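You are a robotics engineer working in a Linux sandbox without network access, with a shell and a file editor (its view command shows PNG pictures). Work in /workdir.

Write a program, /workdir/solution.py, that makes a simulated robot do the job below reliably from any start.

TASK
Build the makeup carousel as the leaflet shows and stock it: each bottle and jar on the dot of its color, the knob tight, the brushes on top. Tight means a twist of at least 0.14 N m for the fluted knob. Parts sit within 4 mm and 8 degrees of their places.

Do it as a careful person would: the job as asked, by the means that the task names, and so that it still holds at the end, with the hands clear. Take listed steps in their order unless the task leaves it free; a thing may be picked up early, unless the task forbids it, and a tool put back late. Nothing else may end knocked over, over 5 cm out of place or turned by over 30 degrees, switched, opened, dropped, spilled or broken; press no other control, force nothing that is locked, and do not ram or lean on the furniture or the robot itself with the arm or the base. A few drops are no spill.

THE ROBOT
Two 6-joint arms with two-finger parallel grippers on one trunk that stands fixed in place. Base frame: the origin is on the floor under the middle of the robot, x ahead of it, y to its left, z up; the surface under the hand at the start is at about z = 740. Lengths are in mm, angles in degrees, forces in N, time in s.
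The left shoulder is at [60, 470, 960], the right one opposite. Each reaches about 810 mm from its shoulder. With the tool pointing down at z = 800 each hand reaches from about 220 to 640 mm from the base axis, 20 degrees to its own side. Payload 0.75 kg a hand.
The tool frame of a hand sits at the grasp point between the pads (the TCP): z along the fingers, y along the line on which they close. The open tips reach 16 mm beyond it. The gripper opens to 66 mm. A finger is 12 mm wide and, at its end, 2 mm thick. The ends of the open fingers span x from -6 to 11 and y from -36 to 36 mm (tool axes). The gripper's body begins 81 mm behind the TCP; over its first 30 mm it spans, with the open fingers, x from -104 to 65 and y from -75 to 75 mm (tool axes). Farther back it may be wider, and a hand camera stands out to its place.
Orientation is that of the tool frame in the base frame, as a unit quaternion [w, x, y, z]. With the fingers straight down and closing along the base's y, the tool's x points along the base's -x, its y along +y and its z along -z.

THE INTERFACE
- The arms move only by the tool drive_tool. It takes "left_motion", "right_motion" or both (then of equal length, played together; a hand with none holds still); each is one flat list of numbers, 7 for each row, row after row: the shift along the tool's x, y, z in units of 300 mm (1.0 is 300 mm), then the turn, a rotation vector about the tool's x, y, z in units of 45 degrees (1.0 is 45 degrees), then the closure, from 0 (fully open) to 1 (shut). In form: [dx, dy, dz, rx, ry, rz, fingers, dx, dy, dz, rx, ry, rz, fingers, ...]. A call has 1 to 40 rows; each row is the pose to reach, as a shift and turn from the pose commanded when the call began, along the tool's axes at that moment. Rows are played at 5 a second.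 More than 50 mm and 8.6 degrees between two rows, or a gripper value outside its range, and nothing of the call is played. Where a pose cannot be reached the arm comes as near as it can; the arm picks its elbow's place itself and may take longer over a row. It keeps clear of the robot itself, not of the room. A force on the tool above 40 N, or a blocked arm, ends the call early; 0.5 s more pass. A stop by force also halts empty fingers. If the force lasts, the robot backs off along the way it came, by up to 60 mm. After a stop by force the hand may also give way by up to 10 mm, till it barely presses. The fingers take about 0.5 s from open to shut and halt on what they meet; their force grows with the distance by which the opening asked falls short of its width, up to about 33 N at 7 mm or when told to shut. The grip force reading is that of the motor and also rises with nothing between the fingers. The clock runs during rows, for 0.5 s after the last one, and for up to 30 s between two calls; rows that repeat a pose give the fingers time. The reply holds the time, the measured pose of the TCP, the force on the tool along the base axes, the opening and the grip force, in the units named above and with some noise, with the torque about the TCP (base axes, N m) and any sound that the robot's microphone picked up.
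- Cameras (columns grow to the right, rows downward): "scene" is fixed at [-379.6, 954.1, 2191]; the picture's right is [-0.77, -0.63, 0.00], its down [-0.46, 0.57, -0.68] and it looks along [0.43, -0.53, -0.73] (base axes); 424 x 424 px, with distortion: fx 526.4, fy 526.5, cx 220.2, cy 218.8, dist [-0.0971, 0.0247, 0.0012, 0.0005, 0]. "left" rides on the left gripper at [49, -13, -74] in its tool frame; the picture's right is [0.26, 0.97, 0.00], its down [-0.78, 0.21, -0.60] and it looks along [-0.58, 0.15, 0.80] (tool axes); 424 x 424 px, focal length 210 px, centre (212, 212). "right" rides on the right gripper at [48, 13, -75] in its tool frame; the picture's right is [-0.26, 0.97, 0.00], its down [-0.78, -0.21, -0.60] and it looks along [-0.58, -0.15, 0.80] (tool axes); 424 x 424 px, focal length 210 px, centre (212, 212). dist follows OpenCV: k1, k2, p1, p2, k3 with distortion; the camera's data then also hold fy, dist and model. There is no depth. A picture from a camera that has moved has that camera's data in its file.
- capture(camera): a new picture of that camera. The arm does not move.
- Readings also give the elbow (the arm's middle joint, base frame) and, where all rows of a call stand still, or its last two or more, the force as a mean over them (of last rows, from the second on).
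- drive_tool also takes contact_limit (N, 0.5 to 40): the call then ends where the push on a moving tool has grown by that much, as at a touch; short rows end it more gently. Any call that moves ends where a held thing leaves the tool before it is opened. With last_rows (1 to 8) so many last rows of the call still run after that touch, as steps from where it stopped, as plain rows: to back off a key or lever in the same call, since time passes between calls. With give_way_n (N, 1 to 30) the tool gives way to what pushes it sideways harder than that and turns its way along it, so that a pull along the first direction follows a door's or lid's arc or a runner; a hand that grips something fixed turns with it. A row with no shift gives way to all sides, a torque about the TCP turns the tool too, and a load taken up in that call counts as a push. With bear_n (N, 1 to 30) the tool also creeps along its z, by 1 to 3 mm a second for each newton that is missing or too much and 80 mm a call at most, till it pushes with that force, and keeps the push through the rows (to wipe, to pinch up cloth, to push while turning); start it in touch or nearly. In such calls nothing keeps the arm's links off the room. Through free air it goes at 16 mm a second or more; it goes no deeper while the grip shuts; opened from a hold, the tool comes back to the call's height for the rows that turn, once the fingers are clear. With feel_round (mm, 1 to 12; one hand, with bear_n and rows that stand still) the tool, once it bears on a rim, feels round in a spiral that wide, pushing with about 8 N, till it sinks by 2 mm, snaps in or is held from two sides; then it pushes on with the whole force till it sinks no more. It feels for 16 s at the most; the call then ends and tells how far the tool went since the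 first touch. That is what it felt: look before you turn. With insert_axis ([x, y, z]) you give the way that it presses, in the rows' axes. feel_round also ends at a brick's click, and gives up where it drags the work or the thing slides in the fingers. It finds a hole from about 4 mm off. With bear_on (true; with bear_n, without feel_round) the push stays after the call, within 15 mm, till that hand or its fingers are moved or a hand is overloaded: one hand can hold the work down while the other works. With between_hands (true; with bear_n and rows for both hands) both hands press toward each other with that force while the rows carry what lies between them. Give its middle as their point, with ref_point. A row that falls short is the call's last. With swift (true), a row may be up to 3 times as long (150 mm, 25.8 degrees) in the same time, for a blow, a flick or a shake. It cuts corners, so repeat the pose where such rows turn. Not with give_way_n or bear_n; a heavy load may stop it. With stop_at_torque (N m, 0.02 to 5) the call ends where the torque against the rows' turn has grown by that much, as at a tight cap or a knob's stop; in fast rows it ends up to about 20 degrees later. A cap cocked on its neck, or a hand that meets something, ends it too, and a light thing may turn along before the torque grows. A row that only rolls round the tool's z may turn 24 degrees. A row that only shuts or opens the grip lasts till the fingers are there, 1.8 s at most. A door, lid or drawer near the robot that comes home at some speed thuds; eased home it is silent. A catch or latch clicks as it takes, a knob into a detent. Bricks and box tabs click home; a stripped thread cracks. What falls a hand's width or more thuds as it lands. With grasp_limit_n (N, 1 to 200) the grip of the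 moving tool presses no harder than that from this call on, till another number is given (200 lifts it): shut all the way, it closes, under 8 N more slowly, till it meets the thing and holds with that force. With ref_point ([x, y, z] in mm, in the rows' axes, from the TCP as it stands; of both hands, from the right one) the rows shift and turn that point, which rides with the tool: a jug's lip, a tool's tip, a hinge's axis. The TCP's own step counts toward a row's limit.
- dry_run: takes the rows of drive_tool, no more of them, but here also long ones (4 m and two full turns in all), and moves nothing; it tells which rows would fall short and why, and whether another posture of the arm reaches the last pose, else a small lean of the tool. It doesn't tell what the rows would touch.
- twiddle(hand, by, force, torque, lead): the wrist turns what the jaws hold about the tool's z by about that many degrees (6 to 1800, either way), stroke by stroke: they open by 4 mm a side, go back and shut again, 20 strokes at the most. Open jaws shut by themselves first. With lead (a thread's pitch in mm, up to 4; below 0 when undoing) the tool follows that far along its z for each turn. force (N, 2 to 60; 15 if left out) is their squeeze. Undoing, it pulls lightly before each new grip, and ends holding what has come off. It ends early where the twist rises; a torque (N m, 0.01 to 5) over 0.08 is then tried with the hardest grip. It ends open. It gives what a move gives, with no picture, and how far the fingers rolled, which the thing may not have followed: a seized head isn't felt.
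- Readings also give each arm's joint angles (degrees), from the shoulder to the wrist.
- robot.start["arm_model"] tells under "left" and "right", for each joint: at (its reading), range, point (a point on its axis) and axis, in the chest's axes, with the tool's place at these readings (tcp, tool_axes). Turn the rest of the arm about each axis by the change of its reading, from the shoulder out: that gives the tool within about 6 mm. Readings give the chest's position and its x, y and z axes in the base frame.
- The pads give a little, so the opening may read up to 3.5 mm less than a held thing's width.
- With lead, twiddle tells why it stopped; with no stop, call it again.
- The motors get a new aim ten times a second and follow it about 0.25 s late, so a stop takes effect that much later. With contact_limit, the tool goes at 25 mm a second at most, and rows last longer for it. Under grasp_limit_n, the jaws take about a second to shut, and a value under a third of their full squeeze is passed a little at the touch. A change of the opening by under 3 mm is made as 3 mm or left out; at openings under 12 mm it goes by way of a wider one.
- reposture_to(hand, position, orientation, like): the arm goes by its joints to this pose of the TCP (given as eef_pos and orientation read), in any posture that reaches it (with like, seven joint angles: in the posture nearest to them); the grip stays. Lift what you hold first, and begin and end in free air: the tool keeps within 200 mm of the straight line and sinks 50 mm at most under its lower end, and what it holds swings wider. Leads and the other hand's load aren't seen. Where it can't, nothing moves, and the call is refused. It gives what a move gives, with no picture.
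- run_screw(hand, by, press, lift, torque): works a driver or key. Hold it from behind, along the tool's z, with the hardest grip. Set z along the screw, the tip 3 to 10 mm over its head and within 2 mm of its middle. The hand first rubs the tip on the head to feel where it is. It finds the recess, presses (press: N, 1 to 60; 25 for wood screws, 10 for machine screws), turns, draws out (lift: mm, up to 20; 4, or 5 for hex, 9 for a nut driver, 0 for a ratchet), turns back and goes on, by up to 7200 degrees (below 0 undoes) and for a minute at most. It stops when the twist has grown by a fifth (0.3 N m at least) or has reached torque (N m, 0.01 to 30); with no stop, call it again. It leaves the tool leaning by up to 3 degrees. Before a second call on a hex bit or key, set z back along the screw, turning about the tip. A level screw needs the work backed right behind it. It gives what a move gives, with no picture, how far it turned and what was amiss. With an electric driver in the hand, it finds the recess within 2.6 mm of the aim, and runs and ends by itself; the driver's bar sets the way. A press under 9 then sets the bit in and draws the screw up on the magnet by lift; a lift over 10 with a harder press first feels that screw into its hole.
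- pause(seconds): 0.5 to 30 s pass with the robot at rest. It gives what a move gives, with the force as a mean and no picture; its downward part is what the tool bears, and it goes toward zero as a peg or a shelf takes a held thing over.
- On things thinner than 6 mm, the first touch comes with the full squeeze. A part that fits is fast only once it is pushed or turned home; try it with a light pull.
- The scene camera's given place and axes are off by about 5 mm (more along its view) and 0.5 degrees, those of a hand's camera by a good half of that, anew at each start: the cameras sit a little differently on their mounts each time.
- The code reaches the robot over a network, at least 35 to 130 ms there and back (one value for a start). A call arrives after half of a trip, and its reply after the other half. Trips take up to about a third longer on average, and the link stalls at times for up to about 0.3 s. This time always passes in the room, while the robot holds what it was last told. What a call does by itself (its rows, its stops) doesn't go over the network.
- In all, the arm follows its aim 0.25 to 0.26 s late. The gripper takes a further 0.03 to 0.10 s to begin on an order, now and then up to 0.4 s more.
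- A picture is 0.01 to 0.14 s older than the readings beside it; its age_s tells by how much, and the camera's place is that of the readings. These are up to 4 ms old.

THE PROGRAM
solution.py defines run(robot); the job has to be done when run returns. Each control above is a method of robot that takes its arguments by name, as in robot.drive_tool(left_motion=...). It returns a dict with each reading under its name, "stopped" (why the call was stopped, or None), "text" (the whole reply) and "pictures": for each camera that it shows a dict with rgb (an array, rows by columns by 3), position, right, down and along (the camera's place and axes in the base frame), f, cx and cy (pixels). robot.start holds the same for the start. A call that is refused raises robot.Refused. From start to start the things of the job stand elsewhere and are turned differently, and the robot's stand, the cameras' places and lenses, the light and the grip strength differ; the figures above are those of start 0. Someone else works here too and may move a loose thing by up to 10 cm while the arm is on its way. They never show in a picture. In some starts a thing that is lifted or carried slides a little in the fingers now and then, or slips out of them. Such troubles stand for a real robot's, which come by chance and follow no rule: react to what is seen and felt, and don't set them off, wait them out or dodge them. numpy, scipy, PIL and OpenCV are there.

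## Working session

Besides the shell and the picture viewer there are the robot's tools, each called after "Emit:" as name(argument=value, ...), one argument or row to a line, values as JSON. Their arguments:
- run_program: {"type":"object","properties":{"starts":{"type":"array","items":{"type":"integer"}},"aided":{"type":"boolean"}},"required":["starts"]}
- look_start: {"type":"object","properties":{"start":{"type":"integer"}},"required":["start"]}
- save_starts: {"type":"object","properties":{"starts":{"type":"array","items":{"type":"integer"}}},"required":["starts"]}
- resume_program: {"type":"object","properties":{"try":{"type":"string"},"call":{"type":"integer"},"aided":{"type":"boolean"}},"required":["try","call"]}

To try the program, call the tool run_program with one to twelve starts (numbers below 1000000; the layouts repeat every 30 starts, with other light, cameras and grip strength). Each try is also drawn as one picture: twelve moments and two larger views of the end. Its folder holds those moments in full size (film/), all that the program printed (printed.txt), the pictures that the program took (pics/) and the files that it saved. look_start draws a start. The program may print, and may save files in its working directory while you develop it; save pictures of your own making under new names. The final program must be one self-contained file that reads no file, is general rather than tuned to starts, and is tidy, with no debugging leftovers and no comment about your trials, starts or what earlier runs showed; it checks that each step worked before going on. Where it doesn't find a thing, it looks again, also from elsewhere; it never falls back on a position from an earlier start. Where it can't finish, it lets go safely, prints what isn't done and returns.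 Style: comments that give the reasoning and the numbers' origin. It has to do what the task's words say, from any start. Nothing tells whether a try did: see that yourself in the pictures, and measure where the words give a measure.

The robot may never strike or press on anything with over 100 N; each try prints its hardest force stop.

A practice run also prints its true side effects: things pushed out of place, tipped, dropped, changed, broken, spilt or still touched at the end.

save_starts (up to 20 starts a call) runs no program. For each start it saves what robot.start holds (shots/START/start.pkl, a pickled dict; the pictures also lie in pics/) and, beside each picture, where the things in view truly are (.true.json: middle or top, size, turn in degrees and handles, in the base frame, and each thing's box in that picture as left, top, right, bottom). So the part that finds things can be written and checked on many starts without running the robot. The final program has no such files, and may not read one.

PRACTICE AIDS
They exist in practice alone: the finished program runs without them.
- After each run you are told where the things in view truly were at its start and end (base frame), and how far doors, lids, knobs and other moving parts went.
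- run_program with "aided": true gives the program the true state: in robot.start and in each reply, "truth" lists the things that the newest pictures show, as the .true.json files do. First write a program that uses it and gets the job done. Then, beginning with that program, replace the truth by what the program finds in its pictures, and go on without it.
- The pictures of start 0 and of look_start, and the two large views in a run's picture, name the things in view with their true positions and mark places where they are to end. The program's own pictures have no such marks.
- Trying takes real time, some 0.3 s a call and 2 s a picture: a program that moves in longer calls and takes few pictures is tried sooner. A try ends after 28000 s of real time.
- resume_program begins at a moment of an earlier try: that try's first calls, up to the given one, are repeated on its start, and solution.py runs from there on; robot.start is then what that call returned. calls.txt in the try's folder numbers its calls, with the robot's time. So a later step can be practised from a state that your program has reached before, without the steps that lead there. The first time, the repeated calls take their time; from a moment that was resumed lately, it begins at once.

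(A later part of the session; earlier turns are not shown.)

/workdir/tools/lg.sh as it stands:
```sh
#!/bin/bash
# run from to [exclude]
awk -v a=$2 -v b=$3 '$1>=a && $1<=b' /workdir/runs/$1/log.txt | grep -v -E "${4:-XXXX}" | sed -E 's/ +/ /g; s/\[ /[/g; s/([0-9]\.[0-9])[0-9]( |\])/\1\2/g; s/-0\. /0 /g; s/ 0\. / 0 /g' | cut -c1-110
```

```bash
cd /workdir; cat tools/cut.py; tools/lg.sh 042_start52 153 228 | head -20; tools/lg.sh 042_start58 168 246 | head -20; tools/lg.sh 042_start57 260 402 | head -40; tail -3 runs/042_start52/printed.txt | cut -c1-300
```

```text
import sys;sys.path.insert(0,'/workdir/tools')
from lib import *
L=load(sys.argv[1]);ims=[]
caps=[i for i,(n,kw,r) in enumerate(L['log']) if n=='capture']
for a in sys.argv[2:]:
    i=max(c for c in caps if c<=int(a));n,kw,r=L['log'][i]
    im=(255*(np.asarray(r['pictures'][kw['camera']]['rgb'])[...,::-1]/255)**.8).astype('u1').copy();cv2.putText(im,str(i),(5,20),0,.7,(0,0,255),2);ims.append(im)
cv2.imwrite('/workdir/v/a.png',np.vstack([np.hstack((ims+[ims[0]*0]*6)[k:k+3]) for k in range(0,len(ims),3)]))
153 TRUTH [([433.0, -205.0, 777.0], 0), ([436.0, -73.0, 777.0], 0)] MODEL [431. -206. 777.] 0
153 MARK tested3 398 51 249
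153 TEST brush 69 15
156 spot brush [0.4 -0.4 0.0 0 ] 0.8 0.48
158 spot brush [-0.4 -0.0 -0.0 -0.0] 0.8 0.55
163 grip 32.3 [-1.1 -0.1 -0.0 0.2 -0.1 0.0]
168 SAY Try 1 with the brush: the brush slipped out of the fingers.
169 MARK trouble4 419 51 249
174 spot brush [-1.5 7.8 0 0 ] 0.0 0.54
176 spot brush [-4.2 1.1 0 0 ] 0.0 0.54
179 spot brush [-4. -2.0 0 0. ] 0.0 0.56
227 SAY Try 2 with the brush: the brush is not to be found.
228 MARK trouble5 509 55 257
168 TRUTH [([323.0, -193.0, 760.0], 0)] MODEL [325. -190. 760.] 0
168 MARK tested2 433 50 248
168 TEST brush 65 25
172 spot brush [0.5 -0.1 0.0 -0.0] 0.9 0.47
174 spot brush [0.0 -0.0 -0.0 0 ] 0.8 0.59
179 grip 32.6 [-0.5 1. -0.1 -0.4 0.0 -0.1]
184 SAY Try 1 with the brush: the brush slipped out of the fingers.
185 MARK trouble3 460 51 248
191 spot brush [0 0 0. -0.] 0.0 0.54
194 spot brush [0.8 11.1 0 -0.0] 0.0 0.62
197 spot brush [0 0 0 -0.] 0.0 0.56
245 SAY Try 2 with the brush: the brush is not to be found.
246 MARK trouble4 553 54 257
260 TRUTH [([272.0, -208.0, 777.0], 0)] MODEL [266. -205. 777.] 0
260 MARK tested3 646 102 249
260 TEST perfume 90 16
265 spot perfume [-0.1 0.4 0.0 -0.0] 0.8 0.74
267 spot perfume [-0.1 -0.2 0 0.5] 0.8 0.76
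273 grip 18.0 [1.2 0.4 -1.2 -0.5 0.1 -0.3]
278 SAY Try 1 with the perfume: the perfume slipped out of the fingers.
279 MARK trouble5 666 102 249
284 spot perfume [0. 0 0 0.] 0.0 0.77
286 spot perfume [0 0 0. -0.] 0.0 0.66
286 spot perfume [-1.8 0 -1.1 0 ] 0.5 0.4
289 spot perfume [-1.9 0 -1.1 0 ] 0.5 0.4
342 spot perfume [-0.2 0.0 0.5 0 ] 0.9 0.69
343 TRUTH [([253.0, 138.0, 752.0], 90)] MODEL [243. 140. 752.] 90
343 MARK found5 825 154 270
343 stow brush left 0.1 [355. 20.] 0
345 spot brush [-6.6 0.3 0 0 ] 0.1 0.41
345 SAY Try 1 with the brush: the brush is not where it was.
346 MARK trouble6 836 159 270
348 spot brush [12.0 -1.2 0 -0.0] 0.2 0.57
350 spot brush [7.5 -10.2 0 0 ] 0.2 0.58
353 spot brush [-8.2 -2.3 0 -0.0] 0.3 0.61
401 SAY Try 2 with the brush: the brush is not to be found.
402 MARK trouble7 916 162 270
1881 Try 7 with the brush: the brush is not to be found.
1882 Giving up: the brush would not go into its place.
1882 Not done: the brush is not in its place
```

```bash
cd /workdir; ls; wc -l src/*.py; ls tries 2>/dev/null | tail -20; cat tools/build.py; cat tools/lg.sh
```

```text
dev
pics
runs
shots
solution.py
src
start0
tools
v
   117 src/a_head.py
   159 src/b_shape.py
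   198 src/c_parts.py
   219 src/d_view.py
    87 src/e_kin.py
    89 src/f_cal.py
   192 src/g_arm.py
   212 src/h_find.py
   288 src/i_world.py
   328 src/j_plan.py
   408 src/k_hands.py
   343 src/l_job.py
  2640 total
import sys,glob,re
src=''.join(open(f).read() for f in sorted(glob.glob('/workdir/src/*.py')))
if len(sys.argv)==1:
    src=re.sub(r'(?m)^ *self\.(log|mark|seen)\(.*\)\n','',src)
for f in sys.argv[1:]: src+='\n\n'+open('/workdir/dev/spy.py').read()+'\n\n'+open(f'/workdir/dev/{f}.py').read()
open('/workdir/solution.py','w').write(src);compile(src,'solution.py','exec');print(len(src.splitlines()),'lines')
#!/bin/bash
# run from to [exclude]
awk -v a=$2 -v b=$3 '$1>=a && $1<=b' /workdir/runs/$1/log.txt | grep -v -E "${4:-XXXX}" | sed -E 's/ +/ /g; s/\[ /[/g; s/([0-9]\.[0-9])[0-9]( |\])/\1\2/g; s/-0\. /0 /g; s/ 0\. / 0 /g' | cut -c1-110
```

```bash
cd /workdir; cat src/l_job.py
```

```text
# -------------------------------------------------------------------------------- the job

COMFORT = 4.0   # plans that cost more are at the edge of the reach: the thing is moved nearer first
THREAD = 6.9    # how far above the deck the knob rests on the stud before it is turned
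STROKE = 150    # how far the wrist rolls each way to turn the knob
TIGHT = 0.2     # N m: the 0.14 that is asked for, and twice the error of the wrist's measure


class Job(Hands):
    """The steps of the leaflet."""

    def __init__(self, robot):
        super().__init__(robot)
        self.tight = False
        self.patience = 40   # troubles in all; steps lie within steps, and their tries would multiply

    def persist(self, step, thing, *details):
        """Does a step; after a trouble, puts things in order, looks again and tries anew."""
        for attempt in range(7):
            try:
                if attempt:
                    self.recover(thing)
                return step(thing, *details)
            except Trouble as trouble:
                print("Try %d with the %s: %s." % (attempt + 1, thing.name, trouble))
                self.seen()
            self.patience -= 1
            if self.patience <= 0:
                break
        raise Trouble("the %s would not go into its place" % thing.name)

    def recover(self, thing):
        for arm in self.arms:
            if not (arm.grips and arm.held is thing and thing.home):   # a divider is hard to put back
                self.empty(arm)
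        if thing.home and thing.parent is thing.home.host:
            found = self.see_rack(thing.parent) or self.find_again(thing.parent)
        else:
            found = thing.parent is not None or self.find_again(thing)
        if not found:
            raise Trouble("the %s is not to be found" % thing.name)

    def empty(self, arm):
        """Frees a hand, whether it still has its load or has lost it."""
        thing = arm.held
        if thing and not arm.grips and thing.home:   # anywhere else, a divider is too flat to be taken
            self.release(arm, thing.home.T, thing.home.host)
        elif thing and not arm.grips:
            self.release(arm, upright(*thing.spot, TABLE_Z, yaw_of(thing.T)))
        elif thing and thing.home:
            self.insert(arm, thing.home)
        elif thing:
            seats = self.planner.parking(thing, arm, arm)
            seat = next((seat for seat in seats if self.planner.best_turn(arm, seat)), thing.origin)
            if seat is None:
                raise Trouble("there is no place to put the " + thing.name)
            self.set_down(arm, seat)

    def stow(self, thing, seat=None, avoid=()):
        """Puts a thing elsewhere on the table; with a seat, where an arm can take it on to that."""
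        way = self.planner.stowage(thing, seat, avoid) or (thing.lies and self.planner.relaying(thing))
        if not way:
            self.make_room(thing)
            raise Trouble("there was no way to move the " + thing.name)
        plan, parking = way
        self.log("stow", thing.name, plan.arm.side, round(plan.cost, 1), parking.T[:2, 3], round(180 - lean_of(plan.grasp)))
        self.pick(thing, plan)
        self.set_down(plan.arm, parking)

    def make_room(self, thing):
        """Takes away the neighbour that hems a thing in the most: the nearer and taller, the more."""
        middle, avoid = thing.disc[0], [(thing.disc[0], 85)]   # the hand is 160 mm wide
        others = [t for t in self.world.loose() if t is not thing and t.kind not in (FOOT, EMPTY_RACK)]
        for other in sorted(others, key=lambda t: norm(t.spot - middle) - t.kind.radius - t.kind.height / 2)[:3]:
            if self.planner.stowage(other, None, avoid):
                return self.persist(self.stow, other, None, avoid)

    def prepare(self, thing, seat):
        """A plan that takes a thing to a seat, after standing it up or moving it nearer if need be."""
        for _ in range(3):
            if thing.lies:
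                self.stow(thing, seat)
        plan = None if thing.lies else self.planner.plan(thing, seat)
        if thing.parent is None and (plan is None or plan.cost > COMFORT):
            self.stow(thing, seat)
            plan = self.planner.plan(thing, seat)
        if plan is None:
            raise Trouble("neither arm can bring the %s to its place" % thing.name)
        self.log("plan", thing.name, plan.arm.side, round(plan.cost, 1), round(180 - lean_of(plan.grasp)))
        return plan

    def place_foot(self, foot):
        """Clears a site that both arms reach well, and slides the foot there."""
        spot, blockers = self.planner.site()
        for thing in blockers:
            self.persist(self.stow, thing)
        if norm(spot - foot.spot) > 1:
            seat = Seat(None, upright(*spot, TABLE_Z))
            plan = self.planner.plan(foot, seat, lift=30)
            if plan is None:
                raise Trouble("neither arm can move the foot")
            arm = plan.arm
            self.pick(foot, plan)
            try:
                # An outstretched arm cannot lift it, but takes off some of its weight.
                seat = self.planner.best_turn(arm, seat, lift=30) or seat
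                arm.line(raised(arm.T, 4), 4, free=False)
                arm.line(self.at(arm, seat, 4), 7, free=False)
                arm.line(self.at(arm, seat, 0), 4, free=False)
                self.log("slid", offset(seat.T, foot.T), arm.reply[arm.side + "_force"])
            finally:
                self.release(arm, upright(*foot.spot, TABLE_Z, yaw_of(foot.T)))
            if not self.spot(foot, arm.look(), 8) or norm(spot - foot.spot) > 15:
                raise Trouble("the foot has not come along")
        self.planner.keep_clear = [(foot.spot, TURNTABLE.radius + 25)]

    def check_foot(self, arm, foot):
        """Looks at the foot with the arm whose load is going to hide it."""
        if not self.spot(foot, self.view(arm, foot.T[:3, 3], 260), 8):
            if not self.find_again(foot):
                raise Trouble("the foot is not to be found")
            self.persist(self.place_foot, foot)
            raise Trouble("the foot had been moved")

    def fit(self, thing, seat):
        """Takes a thing, from wherever it is, into its seat, and checks that it is there."""
        arm = thing.parent if thing.parent in self.arms else self.planner.nearer_arm(thing.spot)
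        if thing.seat is None:
            if arm.held and not self.planner.best_turn(arm, seat):
                self.empty(arm)
            if arm.held is None:
                plan = self.prepare(thing, seat)
                arm = plan.arm
                if seat.guide.kind is FOOT and thing.parent is None:
                    self.check_foot(arm, seat.guide)
                self.pick(thing, plan)
            thing.seat = self.insert(arm, seat)
        self.check_seated(arm, thing)

    def check_seated(self, arm, thing):
        seat, amiss = thing.seat, []
        for turned in (None, 60, -60, 0):
            picture = arm.watcher.look() if turned is None else self.view(arm, thing.ball[0], 210, turned)
            verdict = self.see_seated(thing, picture)
            if verdict is True:
                return
            amiss += [] if verdict is None else [verdict]
        thing.seat = None
        if len(amiss) > 1:
            thing.put(amiss[-1], seat.host)
            raise Trouble("the %s does not sit right" % thing.name)
        thing.put(upright(*thing.spot, TABLE_Z))
        if not thing.home and self.find_again(thing):
            raise Trouble("the %s has fallen onto the table" % thing.name)
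        thing.seat = seat
        thing.put(seat.T, seat.host)
        print("The %s was put in its place, but cannot be made out there." % thing.name)

    def fit_all(self, things, seats):
        """Fills seats with things that are all alike."""
        things, seats = list(things), list(seats)
        while things:
            plans = [[self.planner.plan(thing, seat) for seat in seats] for thing in things]
            costs = np.array([[plan.cost if plan else 100 for plan in row] for row in plans])
            # Of the best pairing, the hardest pair that has a plan goes first, while there is room.
            i, j = max(zip(*linear_sum_assignment(costs)), key=lambda pair: costs[pair] % 100)
            thing = things.pop(i)
            self.persist(self.fit, thing, seats.pop(j))
            self.mark(thing.name)

    def pockets(self, turntable):
        """The pocket for each kind of bottle and jar, by the colour of its dot."""
        tints = self.world.dot_colours([p for arm in self.arms for p in self.gauge(arm, turntable)])
        if any(tint is None for tint in tints):
            raise Trouble("not all dots are to be seen")
        self.log("dots", np.array(tints).ravel())
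        seats = {}
        for kinds in (JARS, LACQUERS, [PERFUME], FOUNDATIONS):
            order = [i for i, (_, name) in enumerate(POCKETS) if kinds[0].name.endswith(name)]
            if len(order) == 2:
                # 1 if the two dots differ just as the two paints do, -1 if the other way round.
                paints = np.subtract(*(PAINTS[kind.name.split()[0]] for kind in kinds))
                sign = (tints[order[0]] - tints[order[1]]) @ paints / (paints @ paints)
                self.log("order", round(sign, 2))
                if abs(sign) < 0.3:
                    raise Trouble("two dots look alike")
                order = order if sign > 0 else order[::-1]
            for kind, i in zip(kinds, order):
                seats[kind] = Seat(turntable, upright(*POCKETS[i][0], FLOOR), kind.period, POCKET_TOP - FLOOR, turntable)
        return seats

    @contextlib.contextmanager
    def braced(self, arm):
        """An arm pinches a divider meanwhile, so that the carousel cannot turn."""
        divider, grasp = self.planner.brace(arm)
        self.travel(arm, divider.T @ grasp @ pose((0, 0, -70)))
        arm.open_to(OPEN)
        self.spot(self.world.one(TURNTABLE), arm.look())
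        arm.open_to(BRACE_GAP)
        try:
            arm.line(divider.T @ grasp @ pose((0, 0, -25)), 10)
            arm.line(divider.T @ grasp, 6)
            arm.settle(divider.T @ grasp, PAD, (2, 2, 3, 3, 3, 3), 2)
            arm.shut()
            self.log("brace", arm.gap, 180 - lean_of(grasp))
            if not 1.2 < arm.gap < 6:
                raise Trouble("the fingers missed the divider")
            yield
        finally:
            arm.open_to(BRACE_GAP)
            arm.line(divider.T @ grasp @ pose((0, 0, -70)), 10)

    def knob_height(self, knob, picture):
        """Sees how far above the deck the knob is on its stud."""
        deck, fits = knob.parent, []
        # Screwing down in a hand that stays put, the knob may draw the column and the deck up.
        seen = picture.camera @ self.world.sight(deck, picture, 4, (5, 5, 3, 0.5, 0.5, 4)).T
        deck.slide(seen)
        for height in (-1, 3, THREAD):
            knob.local = upright(0, 0, DECK_FLOOR + height)
            fits.append(self.world.sight(knob, picture, 1, (0.5, 0.5, 2, 0.5, 0.5, 5)))
        fit = max(fits, key=evidence)
        z = (picture.camera @ fit.T)[2, 3]
        knob.local = upright(0, 0, z - deck.T[2, 3])
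        self.log("knob", round(z - seen[2, 3] - DECK_FLOOR, 1), round(fit.match, 2), round(seen[2, 3] - deck.T[2, 3], 1))
        if fit.match < 0.5:
            raise Trouble("the knob is not on its stud")
        return z - seen[2, 3] - DECK_FLOOR

    def stroke(self, arm, friction, step):
        """Turns the knob as far as the wrist goes. Returns whether it has become tight."""
        twists = [0]
        while arm.aim[5] < STROKE:
            # Once it bears on the deck, the twist grows by up to 0.025 N m a degree.
            angle = min(arm.aim[5] + (4 if twists[-1] > 0.07 else step), STROKE + 8)
            twists.append(arm.roll(angle) - friction)
            self.log("twist", round(arm.aim[5]), round(twists[-1], 2))
            # A weak grip may slip before it gets to TIGHT, and then keeps its twist a long way.
            if min(twists[-2:]) > TIGHT or min(twists[-6:]) > TIGHT - 0.035:
                return True
        return False

    def tighten(self, knob):
        helper, arm = self.arms

        def on_knob(above):
            q = arm.reading_for(leaning(carry(knob.T, UP * (KNOB.grip.points[0][2] + PAD[2] + above)), 0, 0))
            return arm.calibration.tool(np.r_[q[:5], -STROKE])

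        self.park(arm)
        with self.braced(helper):
            self.travel(arm, on_knob(45))
            arm.open_to(KNOB.grip.width + 18)
            try:
                friction = np.median([arm.roll(angle - STROKE) for angle in range(10, 80, 10)])
                self.log("friction", round(friction, 3))
                arm.roll(-STROKE)
                height = self.knob_height(knob, arm.look())
                arm.line(on_knob(0), 8)
                for _ in range(16):   # twice as many strokes as the thread is long
                    arm.settle(on_knob(0), PAD * (0, 0, 1), (1.7, 1.7, 3, 1.5, 1.5, 10), 3)
                    arm.shut()
                    tight = self.stroke(arm, friction, 43 if height > 2.5 else 12)
                    arm.roll(arm.q[5])
                    if tight:   # this seats the column, in case it was drawn up
                        arm.line(raised(arm.T, -4), 4, free=False)
                        arm.relax()
                    arm.open_to(KNOB.grip.width + 14)
                    arm.roll(-STROKE)
                    height = self.knob_height(knob, arm.look())
                    if tight and height < 1.5:
                        knob.seat, self.tight = knob.seat._replace(local=knob.local), True
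                        return
                raise Trouble("the knob does not get tight")
            finally:
                arm.open_to(KNOB.grip.width + 14)
                arm.line(raised(arm.T, 45), 12)
                self.park(arm)

    def find_kit(self):
        for aside in (0, 20, -20):
            try:
                return self.survey(aside)
            except Trouble as trouble:
                print("Looking over the table: %s." % trouble)
        raise Trouble("the kit is not all to be found")

    def build(self):
        self.find_kit()
        self.mark("survey")
        one, every = self.world.one, self.world.all
        foot, turntable, column, deck = one(FOOT), one(TURNTABLE), one(COLUMN), one(DECK)
        self.persist(self.place_foot, foot)
        self.mark("foot")
        self.fit_all(every(RING), [Seat(foot, upright(0, 0, 14), 0, 37, foot, 2.6)])
        # Turned so that the left hand can later hold a divider with an easy wrist.
        yaw = heading(SHOULDER["left"][:2] - foot.spot) - 52 - yaw_of(foot.T)
        self.fit_all([turntable], [Seat(foot, upright(0, 0, 26, yaw), 90, 25, foot, 2.6)])
        for kind, seat in self.persist(self.pockets, turntable).items():
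            self.fit_all(every(kind), [seat])
        self.fit_all([column], [Seat(turntable, upright(0, 0, FLOOR), 90, 32, turntable)])
        grooves = [upright(0, 0, 0, yaw) @ upright(60.5, 0, FLOOR) for yaw in range(0, 360, 90)]
        self.fit_all(every(DIVIDER), [Seat(turntable, T, 360, 100, turntable, chamfer=3.5) for T in grooves])
        self.fit_all([deck], [Seat(column, upright(0, 0, 102), 90, 5, turntable)])
        self.fit_all(every(KNOB), [Seat(deck, upright(0, 0, DECK_FLOOR + THREAD), 0, 7.2, deck)])
        self.persist(self.tighten, one(KNOB))
        self.mark("tight")
        self.fit_all(every(BRUSH), [Seat(deck, upright(*at, DECK_FLOOR), 0, 13, deck, chamfer=4.5) for at in CUPS])
        for brush in every(BRUSH):   # a hand may have brushed against one of the earlier ones
            self.persist(self.fit, brush, brush.seat)

    def leave(self):
        """Empties both hands and takes them clear."""
        for arm in self.arms:
            try:
                self.empty(arm)
            except Trouble:
                if arm.held:   # straight down, onto whatever is there
                    with contextlib.suppress(Trouble):
                        self.lower(arm, Seat(None, pose((*arm.held.spot, TABLE_Z), arm.held.T[:3, :3])))
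                    self.release(arm, arm.held.T)
        for arm in self.arms:
            if self.world.table:
                self.park(arm)

    def undone(self):
        """What is not done yet."""
        if self.world.table is None:
            return ["nothing is built"]
        parts = [t.name for t in self.world.things if t.seat is None and t.kind not in (FOOT, EMPTY_RACK)]
        return ["the %s is not in its place" % name for name in parts] + ["the knob is not tight"] * (not self.tight)


def run(robot):
    job = Job(robot)
    for phase in (job.build, job.leave):
        try:
            phase()
        except Exception as trouble:   # whatever it is, the hands still have to let go
            print("Giving up: %s." % trouble)
    print("Not done: " + "; ".join(job.undone()) + "." if job.undone() else "The carousel is built and stocked.")
```

```bash
cd /workdir; cat src/k_hands.py
```

```text
# ------------------------------------------------------------------------------- looking

def rest_pose(side):
    return leaning((300, -470 * MIRROR[side], 1080), 0, 0)


# The right hand's views for the survey (x, y, z, yaw, tilt), mirrored for the left one. They
# cover the table between them, and differ in every joint, which the calibration needs.
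VIEWS = ((260, -440, 1030, 15, -10), (420, -480, 1090, 105, -20), (480, -500, 1090, 90, -10),
         (400, -500, 1040, -30, 0), (360, -380, 1060, 15, -20), (340, -260, 1030, 15, -20),
         (460, -180, 1060, -60, -10), (360, -60, 1000, 60, -10), (260, -100, 1030, 30, -10))
RESTING = (6, 6, 0.15, 0.1, 0.1, 4)   # spreads of a thing that can only have slid and turned
# Of an outline in its right place, 0.65 and more lies on edges; in a wrong place, under 0.5.
SEEN = 0.56
GLIMPSE = 0.08   # a smaller share of an outline tells nothing


class Eyes:
    """Moves the hand cameras about, and keeps the world model true to their pictures."""

    def __init__(self, robot):
        self.world = World()
        self.arms = left, right = Arm(robot, "left"), Arm(robot, "right")
        left.mate, right.mate = right, left
        self.planner = Planner(self.world, self.arms)

    def tour(self, arm, aside=0):
        """Pictures of an arm's half of the table, taken from high above anything on it."""
        s, pictures = MIRROR[arm.side], []
        for x, y, z, yaw, tilt in VIEWS:
            T = leaning((x - abs(aside) / 2, y * s, z), (yaw + aside) * s, tilt)
            arm.track(swing(arm.q, arm.reading_for(T)))
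            pictures.append(arm.look())
        arm.track(swing(arm.q, arm.reading_for(rest_pose(arm.side))))
        return pictures

    def survey(self, aside):
        """Calibrates both arms and finds the kit, with the views turned aside by some degrees."""
        for arm in self.arms:
            arm.calibration = Calibration(arm.side)
            arm.track(swing(arm.q, arm.reading_for(rest_pose(arm.side))))
        tours = [self.tour(arm, aside) for arm in self.arms]
        own_fingers = [finger_sighting(tour, OPEN) for tour in tours]
        adjust(own_fingers, {})
        pictures = tours[0] + tours[1]
        for p in pictures:
            p.cover_fingers(OPEN)
        sightings, places = colour_sightings(pictures)
        adjust(own_fingers + sightings, places)
        # The landmarks' edges sharpen the calibration enough to tell the smaller things apart.
        for kinds in (LANDMARKS, KIT):
            missing = self.world.search(kinds, pictures)
            self.world.refine(pictures, own_fingers)
        if missing:
            raise Trouble("not found: " + ", ".join(kind.name for kind in missing))
        self.world.table = Table(pictures, self.world.things)
        self.world.unpack_rack()

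    def park(self, arm):
        if norm(arm.T[:2, 3] - rest_pose(arm.side)[:2, 3]) > 40 or arm.T[2, 3] < 1040:
            arm.track(self.planner.route(arm, rest_pose(arm.side)))

    def travel(self, arm, T):
        if arm.mate.closure < 1:
            self.park(arm.mate)
        arm.track(self.planner.route(arm, T))

    def view(self, arm, point, distance, turned=0):
        """A picture of a point from above."""
        self.travel(arm, self.planner.viewpoint(arm, point, distance, turned))
        arm.open_to(OPEN)
        return arm.look()

    def spot(self, thing, picture, span=3, enough=SEEN):
        """Corrects the place of a thing at rest. Returns whether it is there, or None if it is hidden."""
        fit = self.world.sight(thing, picture, span, RESTING)
        if fit.visible > GLIMPSE and fit.match < 0.7 and thing.kind in (TURNTABLE, DECK):
            # These turn at a touch, with all that is on them.
            before = thing.local
            self.world.find_turn(thing, [picture], np.arange(-44, 45, 2), 5)
            fit = max(fit, self.world.sight(thing, picture, 5, RESTING), key=evidence)
            thing.local = before
        self.log("spot", thing.name, offset(thing.T, picture.camera @ fit.T)[[0, 1, 2, 5]], round(fit.match, 2), round(fit.visible, 2))
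        if fit.visible < GLIMPSE:
            return None
        if fit.match > enough:
            thing.slide(picture.camera @ fit.T)
        return fit.match > enough

    def find_near(self, thing, least):
        """Looks for a thing round its last place, standing or toppled. Returns whether it was found."""
        arm, last, pictures = self.planner.nearer_arm(thing.spot), np.array([*thing.disc[0], TABLE_Z]), []
        for turned in (0, 70, -70):
            pictures.append(self.view(arm, last, 330, turned))
            # By its outline alone, a squat thing on its head would pass for one that stands.
            if not thing.lies and thing.kind not in SQUAT and self.spot(thing, pictures[-1], 6, 0.7):
                return True
            if len(pictures) > 1 and self.world.locate(thing, pictures, least, lost=True):
                if any(self.spot(thing, p, 6) for p in self.world.best_views(thing, pictures)[:1]):
                    return True
        return False

    def find_again(self, thing):
        """Like find_near, and then all over the table, which leaves fewer things to take it for."""
        if self.find_near(thing, 0.3):
            return True
        for arm in self.arms:
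            self.park(arm)
        pictures = self.tour(self.arms[0]) + self.tour(self.arms[1])
        return self.world.locate(thing, pictures, 0.15, lost=True) and self.find_near(thing, 0.2)

    def see_rack(self, rack):
        """Looks how the dividers stand: one that has fallen back may lean as far as its slot lets it.
        Returns whether the rack is still in its place."""
        arm = self.planner.nearer_arm(rack.spot)
        pictures = [self.view(arm, rack.T[:3, 3], 300, turned) for turned in (0, 70)]
        if not any(self.spot(rack, p, 6) for p in pictures):
            return False
        for divider in self.world.riders(rack):
            poses, scores = [divider.home.T @ nudge((0, 0, 0, lean, 0, 0)) for lean in (0, -6, 6)], 0
            for p in pictures:
                others = self.world.in_the_way(divider, p.camera)
                scores += np.array([s for s, _ in p.search(DIVIDER.shape, inverse(p.camera) @ poses, 1, others)])
            divider.put(poses[scores.argmax()], rack)
            self.log("lean", round(lean_of(divider.T)), scores)
        return True

    def gauge(self, arm, thing):
        """Takes out what height error the survey has left, by how big a wide part looks from close
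        by. Returns the pictures."""
        pictures = [self.view(arm, thing.T[:3, 3], 220, turned) for turned in (50, -50)]
        fits = [(p, self.world.sight(thing, p, 6, (5, 5, 5, 1, 1, 4))) for p in pictures]
        poses = [p.camera @ fit.T for p, fit in fits if fit.match > SEEN]
        self.log("gauge", arm.side, [(round((p.camera @ f.T)[2, 3] - thing.T[2, 3], 1), round(f.match, 2)) for p, f in fits])
        if poses:
            arm.calibration.sag += np.clip(np.mean([T[2, 3] for T in poses]) - thing.T[2, 3], -4, 4)
        self.spot(thing, pictures[-1], 6)
        return pictures

    def post(self, arm, seat):
        """A hand sees its own divider edge on. This posts the other hand where it sees its face."""
        helper, guide = arm.mate, seat.guide
        T = self.planner.lookout(helper, arm, seat)
        if T is None:
            return
        self.travel(helper, T)
        helper.open_to(OPEN)
        across, along = helper.look(), arm.look()
        for picture in (across, along):
            self.spot(guide, picture, 4)
        # The arms' calibrations differ by a millimetre or two. What both see takes that out.
        fit, top = self.world.sight(guide, across, 4, (3, 3, 1.5, 0.2, 0.2, 0.5)), UP * seat.entry
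        helper.skew = across.skew = (carry(guide.T, top) - carry(across.camera @ fit.T, top)) * (fit.match > SEEN)
        self.log("post", helper.skew, round(fit.match, 2), round(fit.visible, 2))
        if self.see_held(arm, across) is not None:
            self.see_held(arm, along)

    def fit_held(self, arm, picture, spreads, may_slide=True):
        """Corrects how the load lies in the fingers, within spreads in the tool's axes. Returns by
        how much (mm) its foot was off, or None if it is not to be made out."""
        thing, about = arm.held, inverse(arm.held.local) @ pose(PAD)
        expected, others = inverse(picture.camera) @ thing.T, self.world.in_the_way(thing, picture.camera)
        fit = picture.fit(thing.kind.shape, expected, firmness(spreads, about), others, (6, 4, 3, 2, 1.5, 1.5))
        self.log("held", picture.calibration.side, offset(expected @ about, fit.T @ about), round(fit.match, 2), round(fit.visible, 2))
        if fit.visible < GLIMPSE:
            return 0.0
        # Between flat pads it can slide two ways and swing about the line on which they close.
        for far, good in ((9, 0.72), (21, 0.6)):
            if may_slide and fit.match < good:
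                slides = itertools.product(range(-far, far + 1, 3), range(-6, 22, 3), range(-15 - far, 16 + far, 4))
                poses = [thing.T @ about @ nudge((x, 0, z, 0, swung, 0)) @ inverse(about) for x, z, swung in slides]
                if not thing.kind.grip.period:   # held by a round cap, it can also twist
                    poses += [thing.T @ upright(0, 0, 0, by) for by in range(-42, 45, 6)]
                best = self.world.sight_among(thing, picture, poses, 3, firmness(np.maximum(spreads, (4, 0, 4, 0, 5, 0)), about))
                self.log("slid?", offset(expected @ about, best.T @ about), round(best.match, 2), round(best.visible, 2))
                fit = best if best.match > 0.65 and evidence(best) > 1.2 * evidence(fit) else fit
        if fit.match < 0.45:
            return None
        thing.put(picture.camera @ fit.T, arm)
        return norm(offset(expected, fit.T)[:3])

    def see_held(self, arm, picture):
        """Like fit_held, with each camera trusted for what it can tell."""
        if arm.held.kind is not DIVIDER:
            return self.fit_held(arm, picture, (0.7, 0.4, 0.3, 0.5, 1.5, 1.5))
        if picture.calibration is not arm.calibration:
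            return self.fit_held(arm, picture, (2, 0.02, 2, 0.02, 3, 0.02))
        return self.fit_held(arm, picture, (0.02, 0.4, 0.02, 0.5, 0.02, 1.5), may_slide=False) or 0.0

    def see_pressing(self, arm, seat):
        """Looks how the load lies while it may press on its seat. Returns the nudge of its lead from
        where that belongs, and by how many degrees the push rocks the carousel."""
        picture, guide, lead = arm.watcher.look(), seat.guide, pose(arm.held.kind.lead)
        self.see_held(arm, picture)
        T = guide.T
        if guide.kind in (TURNTABLE, DECK):
            # It rocks about the edge of the glide ring, by up to 5 degrees.
            ring = self.world.one(RING)
            pivot = upright(*ring.spot, ring.T[2, 3] + RING.height, heading((seat.T @ lead)[:2, 3] - ring.spot))
            pivot = pivot @ pose((RING.radius, 0, 0))
            poses = [pivot @ nudge((0, 0, 0, 0, rock, 0)) @ inverse(pivot) @ spun(T, yaw)
                     for rock in (0, 2.5, 5) for yaw in (-3, 0, 3)]
            fit = self.world.sight_among(guide, picture, poses, 2, firmness((2, 2, 0.3, 1, 2, 4), inverse(T) @ pivot))
            self.log("rocked", offset(T, picture.camera @ fit.T), round(fit.match, 2), round(fit.visible, 2))
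            if fit.visible > GLIMPSE:
                T = picture.camera @ fit.T if fit.match > SEEN else T
        lie = offset(T @ inverse(guide.T) @ seat.T @ lead, arm.held.T @ lead)
        self.log("lie", lie, round(lean_of(T), 1), arm.reply[arm.side + "_force"])
        return lie, lean_of(T)

    def see_seated(self, thing, picture):
        """Whether a picture shows a thing in its seat (True), amiss near it (its pose) or not at all (None)."""
        seat, radius = thing.seat, thing.ball[1]
        if thing.kind is DIVIDER and abs(unit(picture.camera[:3, 3] - thing.ball[0]) @ thing.T[:3, 1]) < 0.25:
            return None   # edge on
        self.spot(seat.guide, picture)
        fit = self.world.sight(thing, picture, 2, (0.7, 0.7, 4, 0.7, 0.7, 2))
        if fit.match < 0.68 and fit.visible > GLIMPSE:
            leans = np.arange(-3, 4) * min(8, 200 / radius)
            poses = [raised(thing.T, height) @ nudge((0, 0, 0, a, b, c)) for height, a, b, c in itertools.product(
                np.linspace(0, min(seat.entry + 2, 24), 3), leans, leans, leans[::3] if thing.kind.period else [0])]
            amiss = self.world.sight_among(thing, picture, poses, 6, firmness((3, 3, 4, 4, 4, 6)))
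            fit = amiss if evidence(amiss) > 1.2 * evidence(fit) else fit
        T = picture.camera @ fit.T
        d = offset(thing.T, T)
        self.log("after", d, round(fit.match, 2), round(fit.visible, 2))
        if fit.match < 0.6 or fit.visible < GLIMPSE:
            return None
        # The turntable is judged by its height alone: it hides the foot, which may have been pushed.
        aside = norm(d[:2]) * (thing.kind is not TURNTABLE)
        return True if aside < 4.5 and d[2] < min(6, seat.entry / 2) and lean_of(T) < 6 else T


# ------------------------------------------------------------------------------ handling

class Hands(Eyes):
    """Picks things up and sets them down."""

    def confirm(self, thing, picture, span):
        # Seen edge on, a divider hardly shows its place. What it stands in does, if less sharply.
        shown, enough = (thing.parent, 0.45) if thing.kind is DIVIDER else (thing, SEEN)
        # Some views show only faint edges. What was found there time and again needs less proof.
        if not self.spot(shown, picture, span, max(enough - 0.06 * (len(thing.tried) - 1), 0.35)):
            raise Trouble("the %s is not where it was" % thing.name)

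    def pick(self, thing, plan):
        arm, width = plan.arm, plan.width
        T = thing.T @ plan.grasp
        thing.tried.append(T)
        depth = thing.depth(T)
        behind = T @ pose((0, 0, max(depth + 50, TRAVEL_Z - T[2, 3] + 17) / T[2, 2]))
        q = arm.calibration.reading_for(behind)
        direct = lean_of(T) > 135 and strain(q) < np.inf and self.planner.clearance(arm, q, OPEN, self.arms) > 8
        if direct:
            self.travel(arm, behind)
            arm.open_to(OPEN)
        self.confirm(thing, arm.look() if direct else self.view(arm, thing.T[:3, 3], 260), 8)
        over = raised(thing.T @ plan.grasp, depth + 12)
        if direct:
            arm.line(over, 15)
        else:
            self.travel(arm, over)
        self.confirm(thing, arm.look(), 5)
        arm.open_to(plan.opening)
        T = thing.T @ plan.grasp
        arm.line(raised(T, depth + 3), 15)
        arm.line(T, 8)
        arm.settle(T, PAD, (1.2, 1.2, 1.3, 2, 2, 2), 4)
        arm.shut()
        self.log("grip", arm.gap, offset(T, arm.T))
        if not max(width - 4, 1.2) < arm.gap < width + 2:
            arm.open_to(plan.opening)
            raise Trouble("the fingers missed the " + thing.name)
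        # The fingers have centred it between them, and squared it up if it has flat sides.
        miss = carry(inverse(arm.T) @ T, PAD) - PAD
        thing.origin = None if thing.parent else Seat(None, thing.T, 360)
        thing.parent, thing.local = arm, pose(miss * (1, 0, 1)) @ inverse(plan.grasp)
        arm.held, arm.width, thing.tried = thing, width, []

    def at(self, arm, seat, height):
        """The tool's pose that holds its load so far above a seat."""
        return raised(seat.T @ inverse(arm.held.local), height)

    def height(self, arm, seat):
        return arm.held.T[2, 3] - seat.T[2, 3]

    def aim(self, arm, seat):
        """Looks at the load and at its seat. Returns by how much the load had slid, or None."""
        picture = arm.watcher.look()
        slid = self.see_held(arm, picture)
        if seat.guide and self.spot(seat.guide, picture, 4) is False and seat.guide.parent is None:
            raise Trouble("the %s is not where it was" % seat.guide.name)
        return slid

    def bring(self, arm, seat):
        """Brings the load over a seat and looks at both. Returns the seat, turned to suit the arm."""
        for _ in range(3):
            turned = self.planner.best_turn(arm, seat)
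            if turned is None:
                raise Trouble("the %s cannot be set down the way it lies in the fingers" % arm.held.name)
            self.travel(arm, self.at(arm, turned, seat.entry + 25))
            if grooved(arm.held, seat):
                self.post(arm, turned)
            slid = self.aim(arm, seat)
            if slid is None and seat.host:
                raise Trouble("the %s does not lie in the fingers as it should" % arm.held.name)
            if slid is None or slid < 6:
                break
        return turned

    def enter(self, arm, seat):
        """Gets the load started in its seat. The joints scatter by about as much as the seats
        forgive, so it may land on the rim: then it is lifted and tried again, a little aside."""
        thing, hover = arm.held, seat.entry + 3
        for attempt in range(14):
            # The golden angle spreads the later tries evenly round the aim.
            aside = turn(2, 137.5 * attempt)[:, 0] * seat.play / 2 * np.sqrt(max(attempt - 2, 0))
            if grooved(thing, seat):   # the groove is 7 mm deep, and the column's top is in the way behind it
                aside += min(1.5 + 0.5 * attempt, 3) * seat.T[:3, 0]
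            arm.line(shifted(self.at(arm, seat, hover), aside), 8)
            if attempt:
                self.aim(arm, seat)
            over = shifted(self.at(arm, seat, hover), aside)
            arm.settle(over, carry(thing.local, thing.kind.lead), (0.8, 0.8, 2, 1.5, 1.5, 2), 3)
            for push in (0, 4):
                goal = max(seat.entry - seat.chamfer - 2.5, -1.5) - push
                arm.line(raised(over, goal - hover), 4, free=False)
                lie, rock = self.see_pressing(arm, seat)
                if askew(lie, seat):
                    break
                if lie[2] < seat.inside:
                    return
                if lie[2] > seat.entry - 2 or rock > 2.5:
                    break
            hover = np.clip(lie[2] + 3, hover, seat.entry + 10)   # clear of what it has met
        raise Trouble("the %s does not go into its place" % thing.name)

    def lower(self, arm, seat):
        """Lowers the load until the seat bears it. Where it sticks, it is eased, and turned a little."""
        for stalls, wiggle in enumerate((0, 0, 1.2, -1.2, 2.4, -2.4)):
            height, before = self.height(arm, seat), np.inf
            while 1.5 < height < before - 4:
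                before, goal = height, max(height - 10, -2.1)
                T = spun(self.at(arm, seat, goal), wiggle, carry(seat.T, arm.held.kind.lead))
                arm.line(T, 5, free=False)
                height = self.height(arm, seat)
                self.log("lowered", round(goal), offset(seat.T, arm.held.T), arm.reply[arm.side + "_force"])
            if height < 3.5 or (seat.host is None and stalls):
                break
            arm.line(self.at(arm, seat, np.clip(seat.inside - 2, height + 3, height + 10)), 6, free=False)
            self.realign(arm, seat)
        arm.relax()

    def realign(self, arm, seat):
        """Looks again, part way down, and lines a divider up with its grooves."""
        self.aim(arm, seat)
        if grooved(arm.held, seat):
            T = self.at(arm, seat, self.height(arm, seat))
            arm.settle(T, carry(arm.held.local, DIVIDER.lead), (1.5, 1.5, 4, 2, 2, 0.8), 2)

    def release(self, arm, T, parent=None):
        """Lets go of the load, which is then at T, and rises clear of it."""
        thing, arm.held = arm.held, None
        thing.put(T, parent)
        arm.open_to(arm.width + 9)
        arm.line(raised(arm.T, max(thing.depth(arm.T), 0) + 21), 12)

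    def set_down(self, arm, seat):
        """Sets the load on the table."""
        seat = self.bring(arm, seat)
        arm.line(self.at(arm, seat, 6), 10)
        self.lower(arm, seat)
        self.release(arm, pose((*arm.held.spot, seat.T[2, 3]), seat.T[:3, :3]))

    def insert(self, arm, seat):
        """Puts the load into a seat. Returns the seat, as it was turned."""
        seat = self.bring(arm, seat)
        try:
            self.enter(arm, seat)
            if grooved(arm.held, seat):
                # Sliding down the column, it can turn the carousel, and would then miss its second
                # groove, which is 15 mm high.
                self.lower(arm, seat._replace(local=raised(seat.local, 23)))
                self.realign(arm, seat)
            self.lower(arm, seat)
            lie, _ = self.see_pressing(arm, seat)
            # What sticks in the last part of the way drops home as the fingers open.
            if lie[2] > min(seat.inside, 10) or (lie[2] > 3.5 and askew(lie, seat)):
                raise Trouble("the %s sticks" % arm.held.name)
        except Trouble:
            if arm.grips:
                raise
            # It has left the fingers right over its seat. The check will show where it went.
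        self.release(arm, seat.T, seat.host)
        return seat


def grooved(thing, seat):
    """Whether a thing is a divider on its way into the carousel."""
    return thing.kind is DIVIDER and seat.host is not None and seat.host.kind is TURNTABLE


def askew(lie, seat):
    """Whether a part lies too far aside or leans too much to be in its seat. The taller that is, the
    more an error of a degree or two in the carousel's lean adds to the measure."""
    return norm(lie[:2]) > 4 + seat.entry / 35 or norm(lie[3:5]) > 7
```

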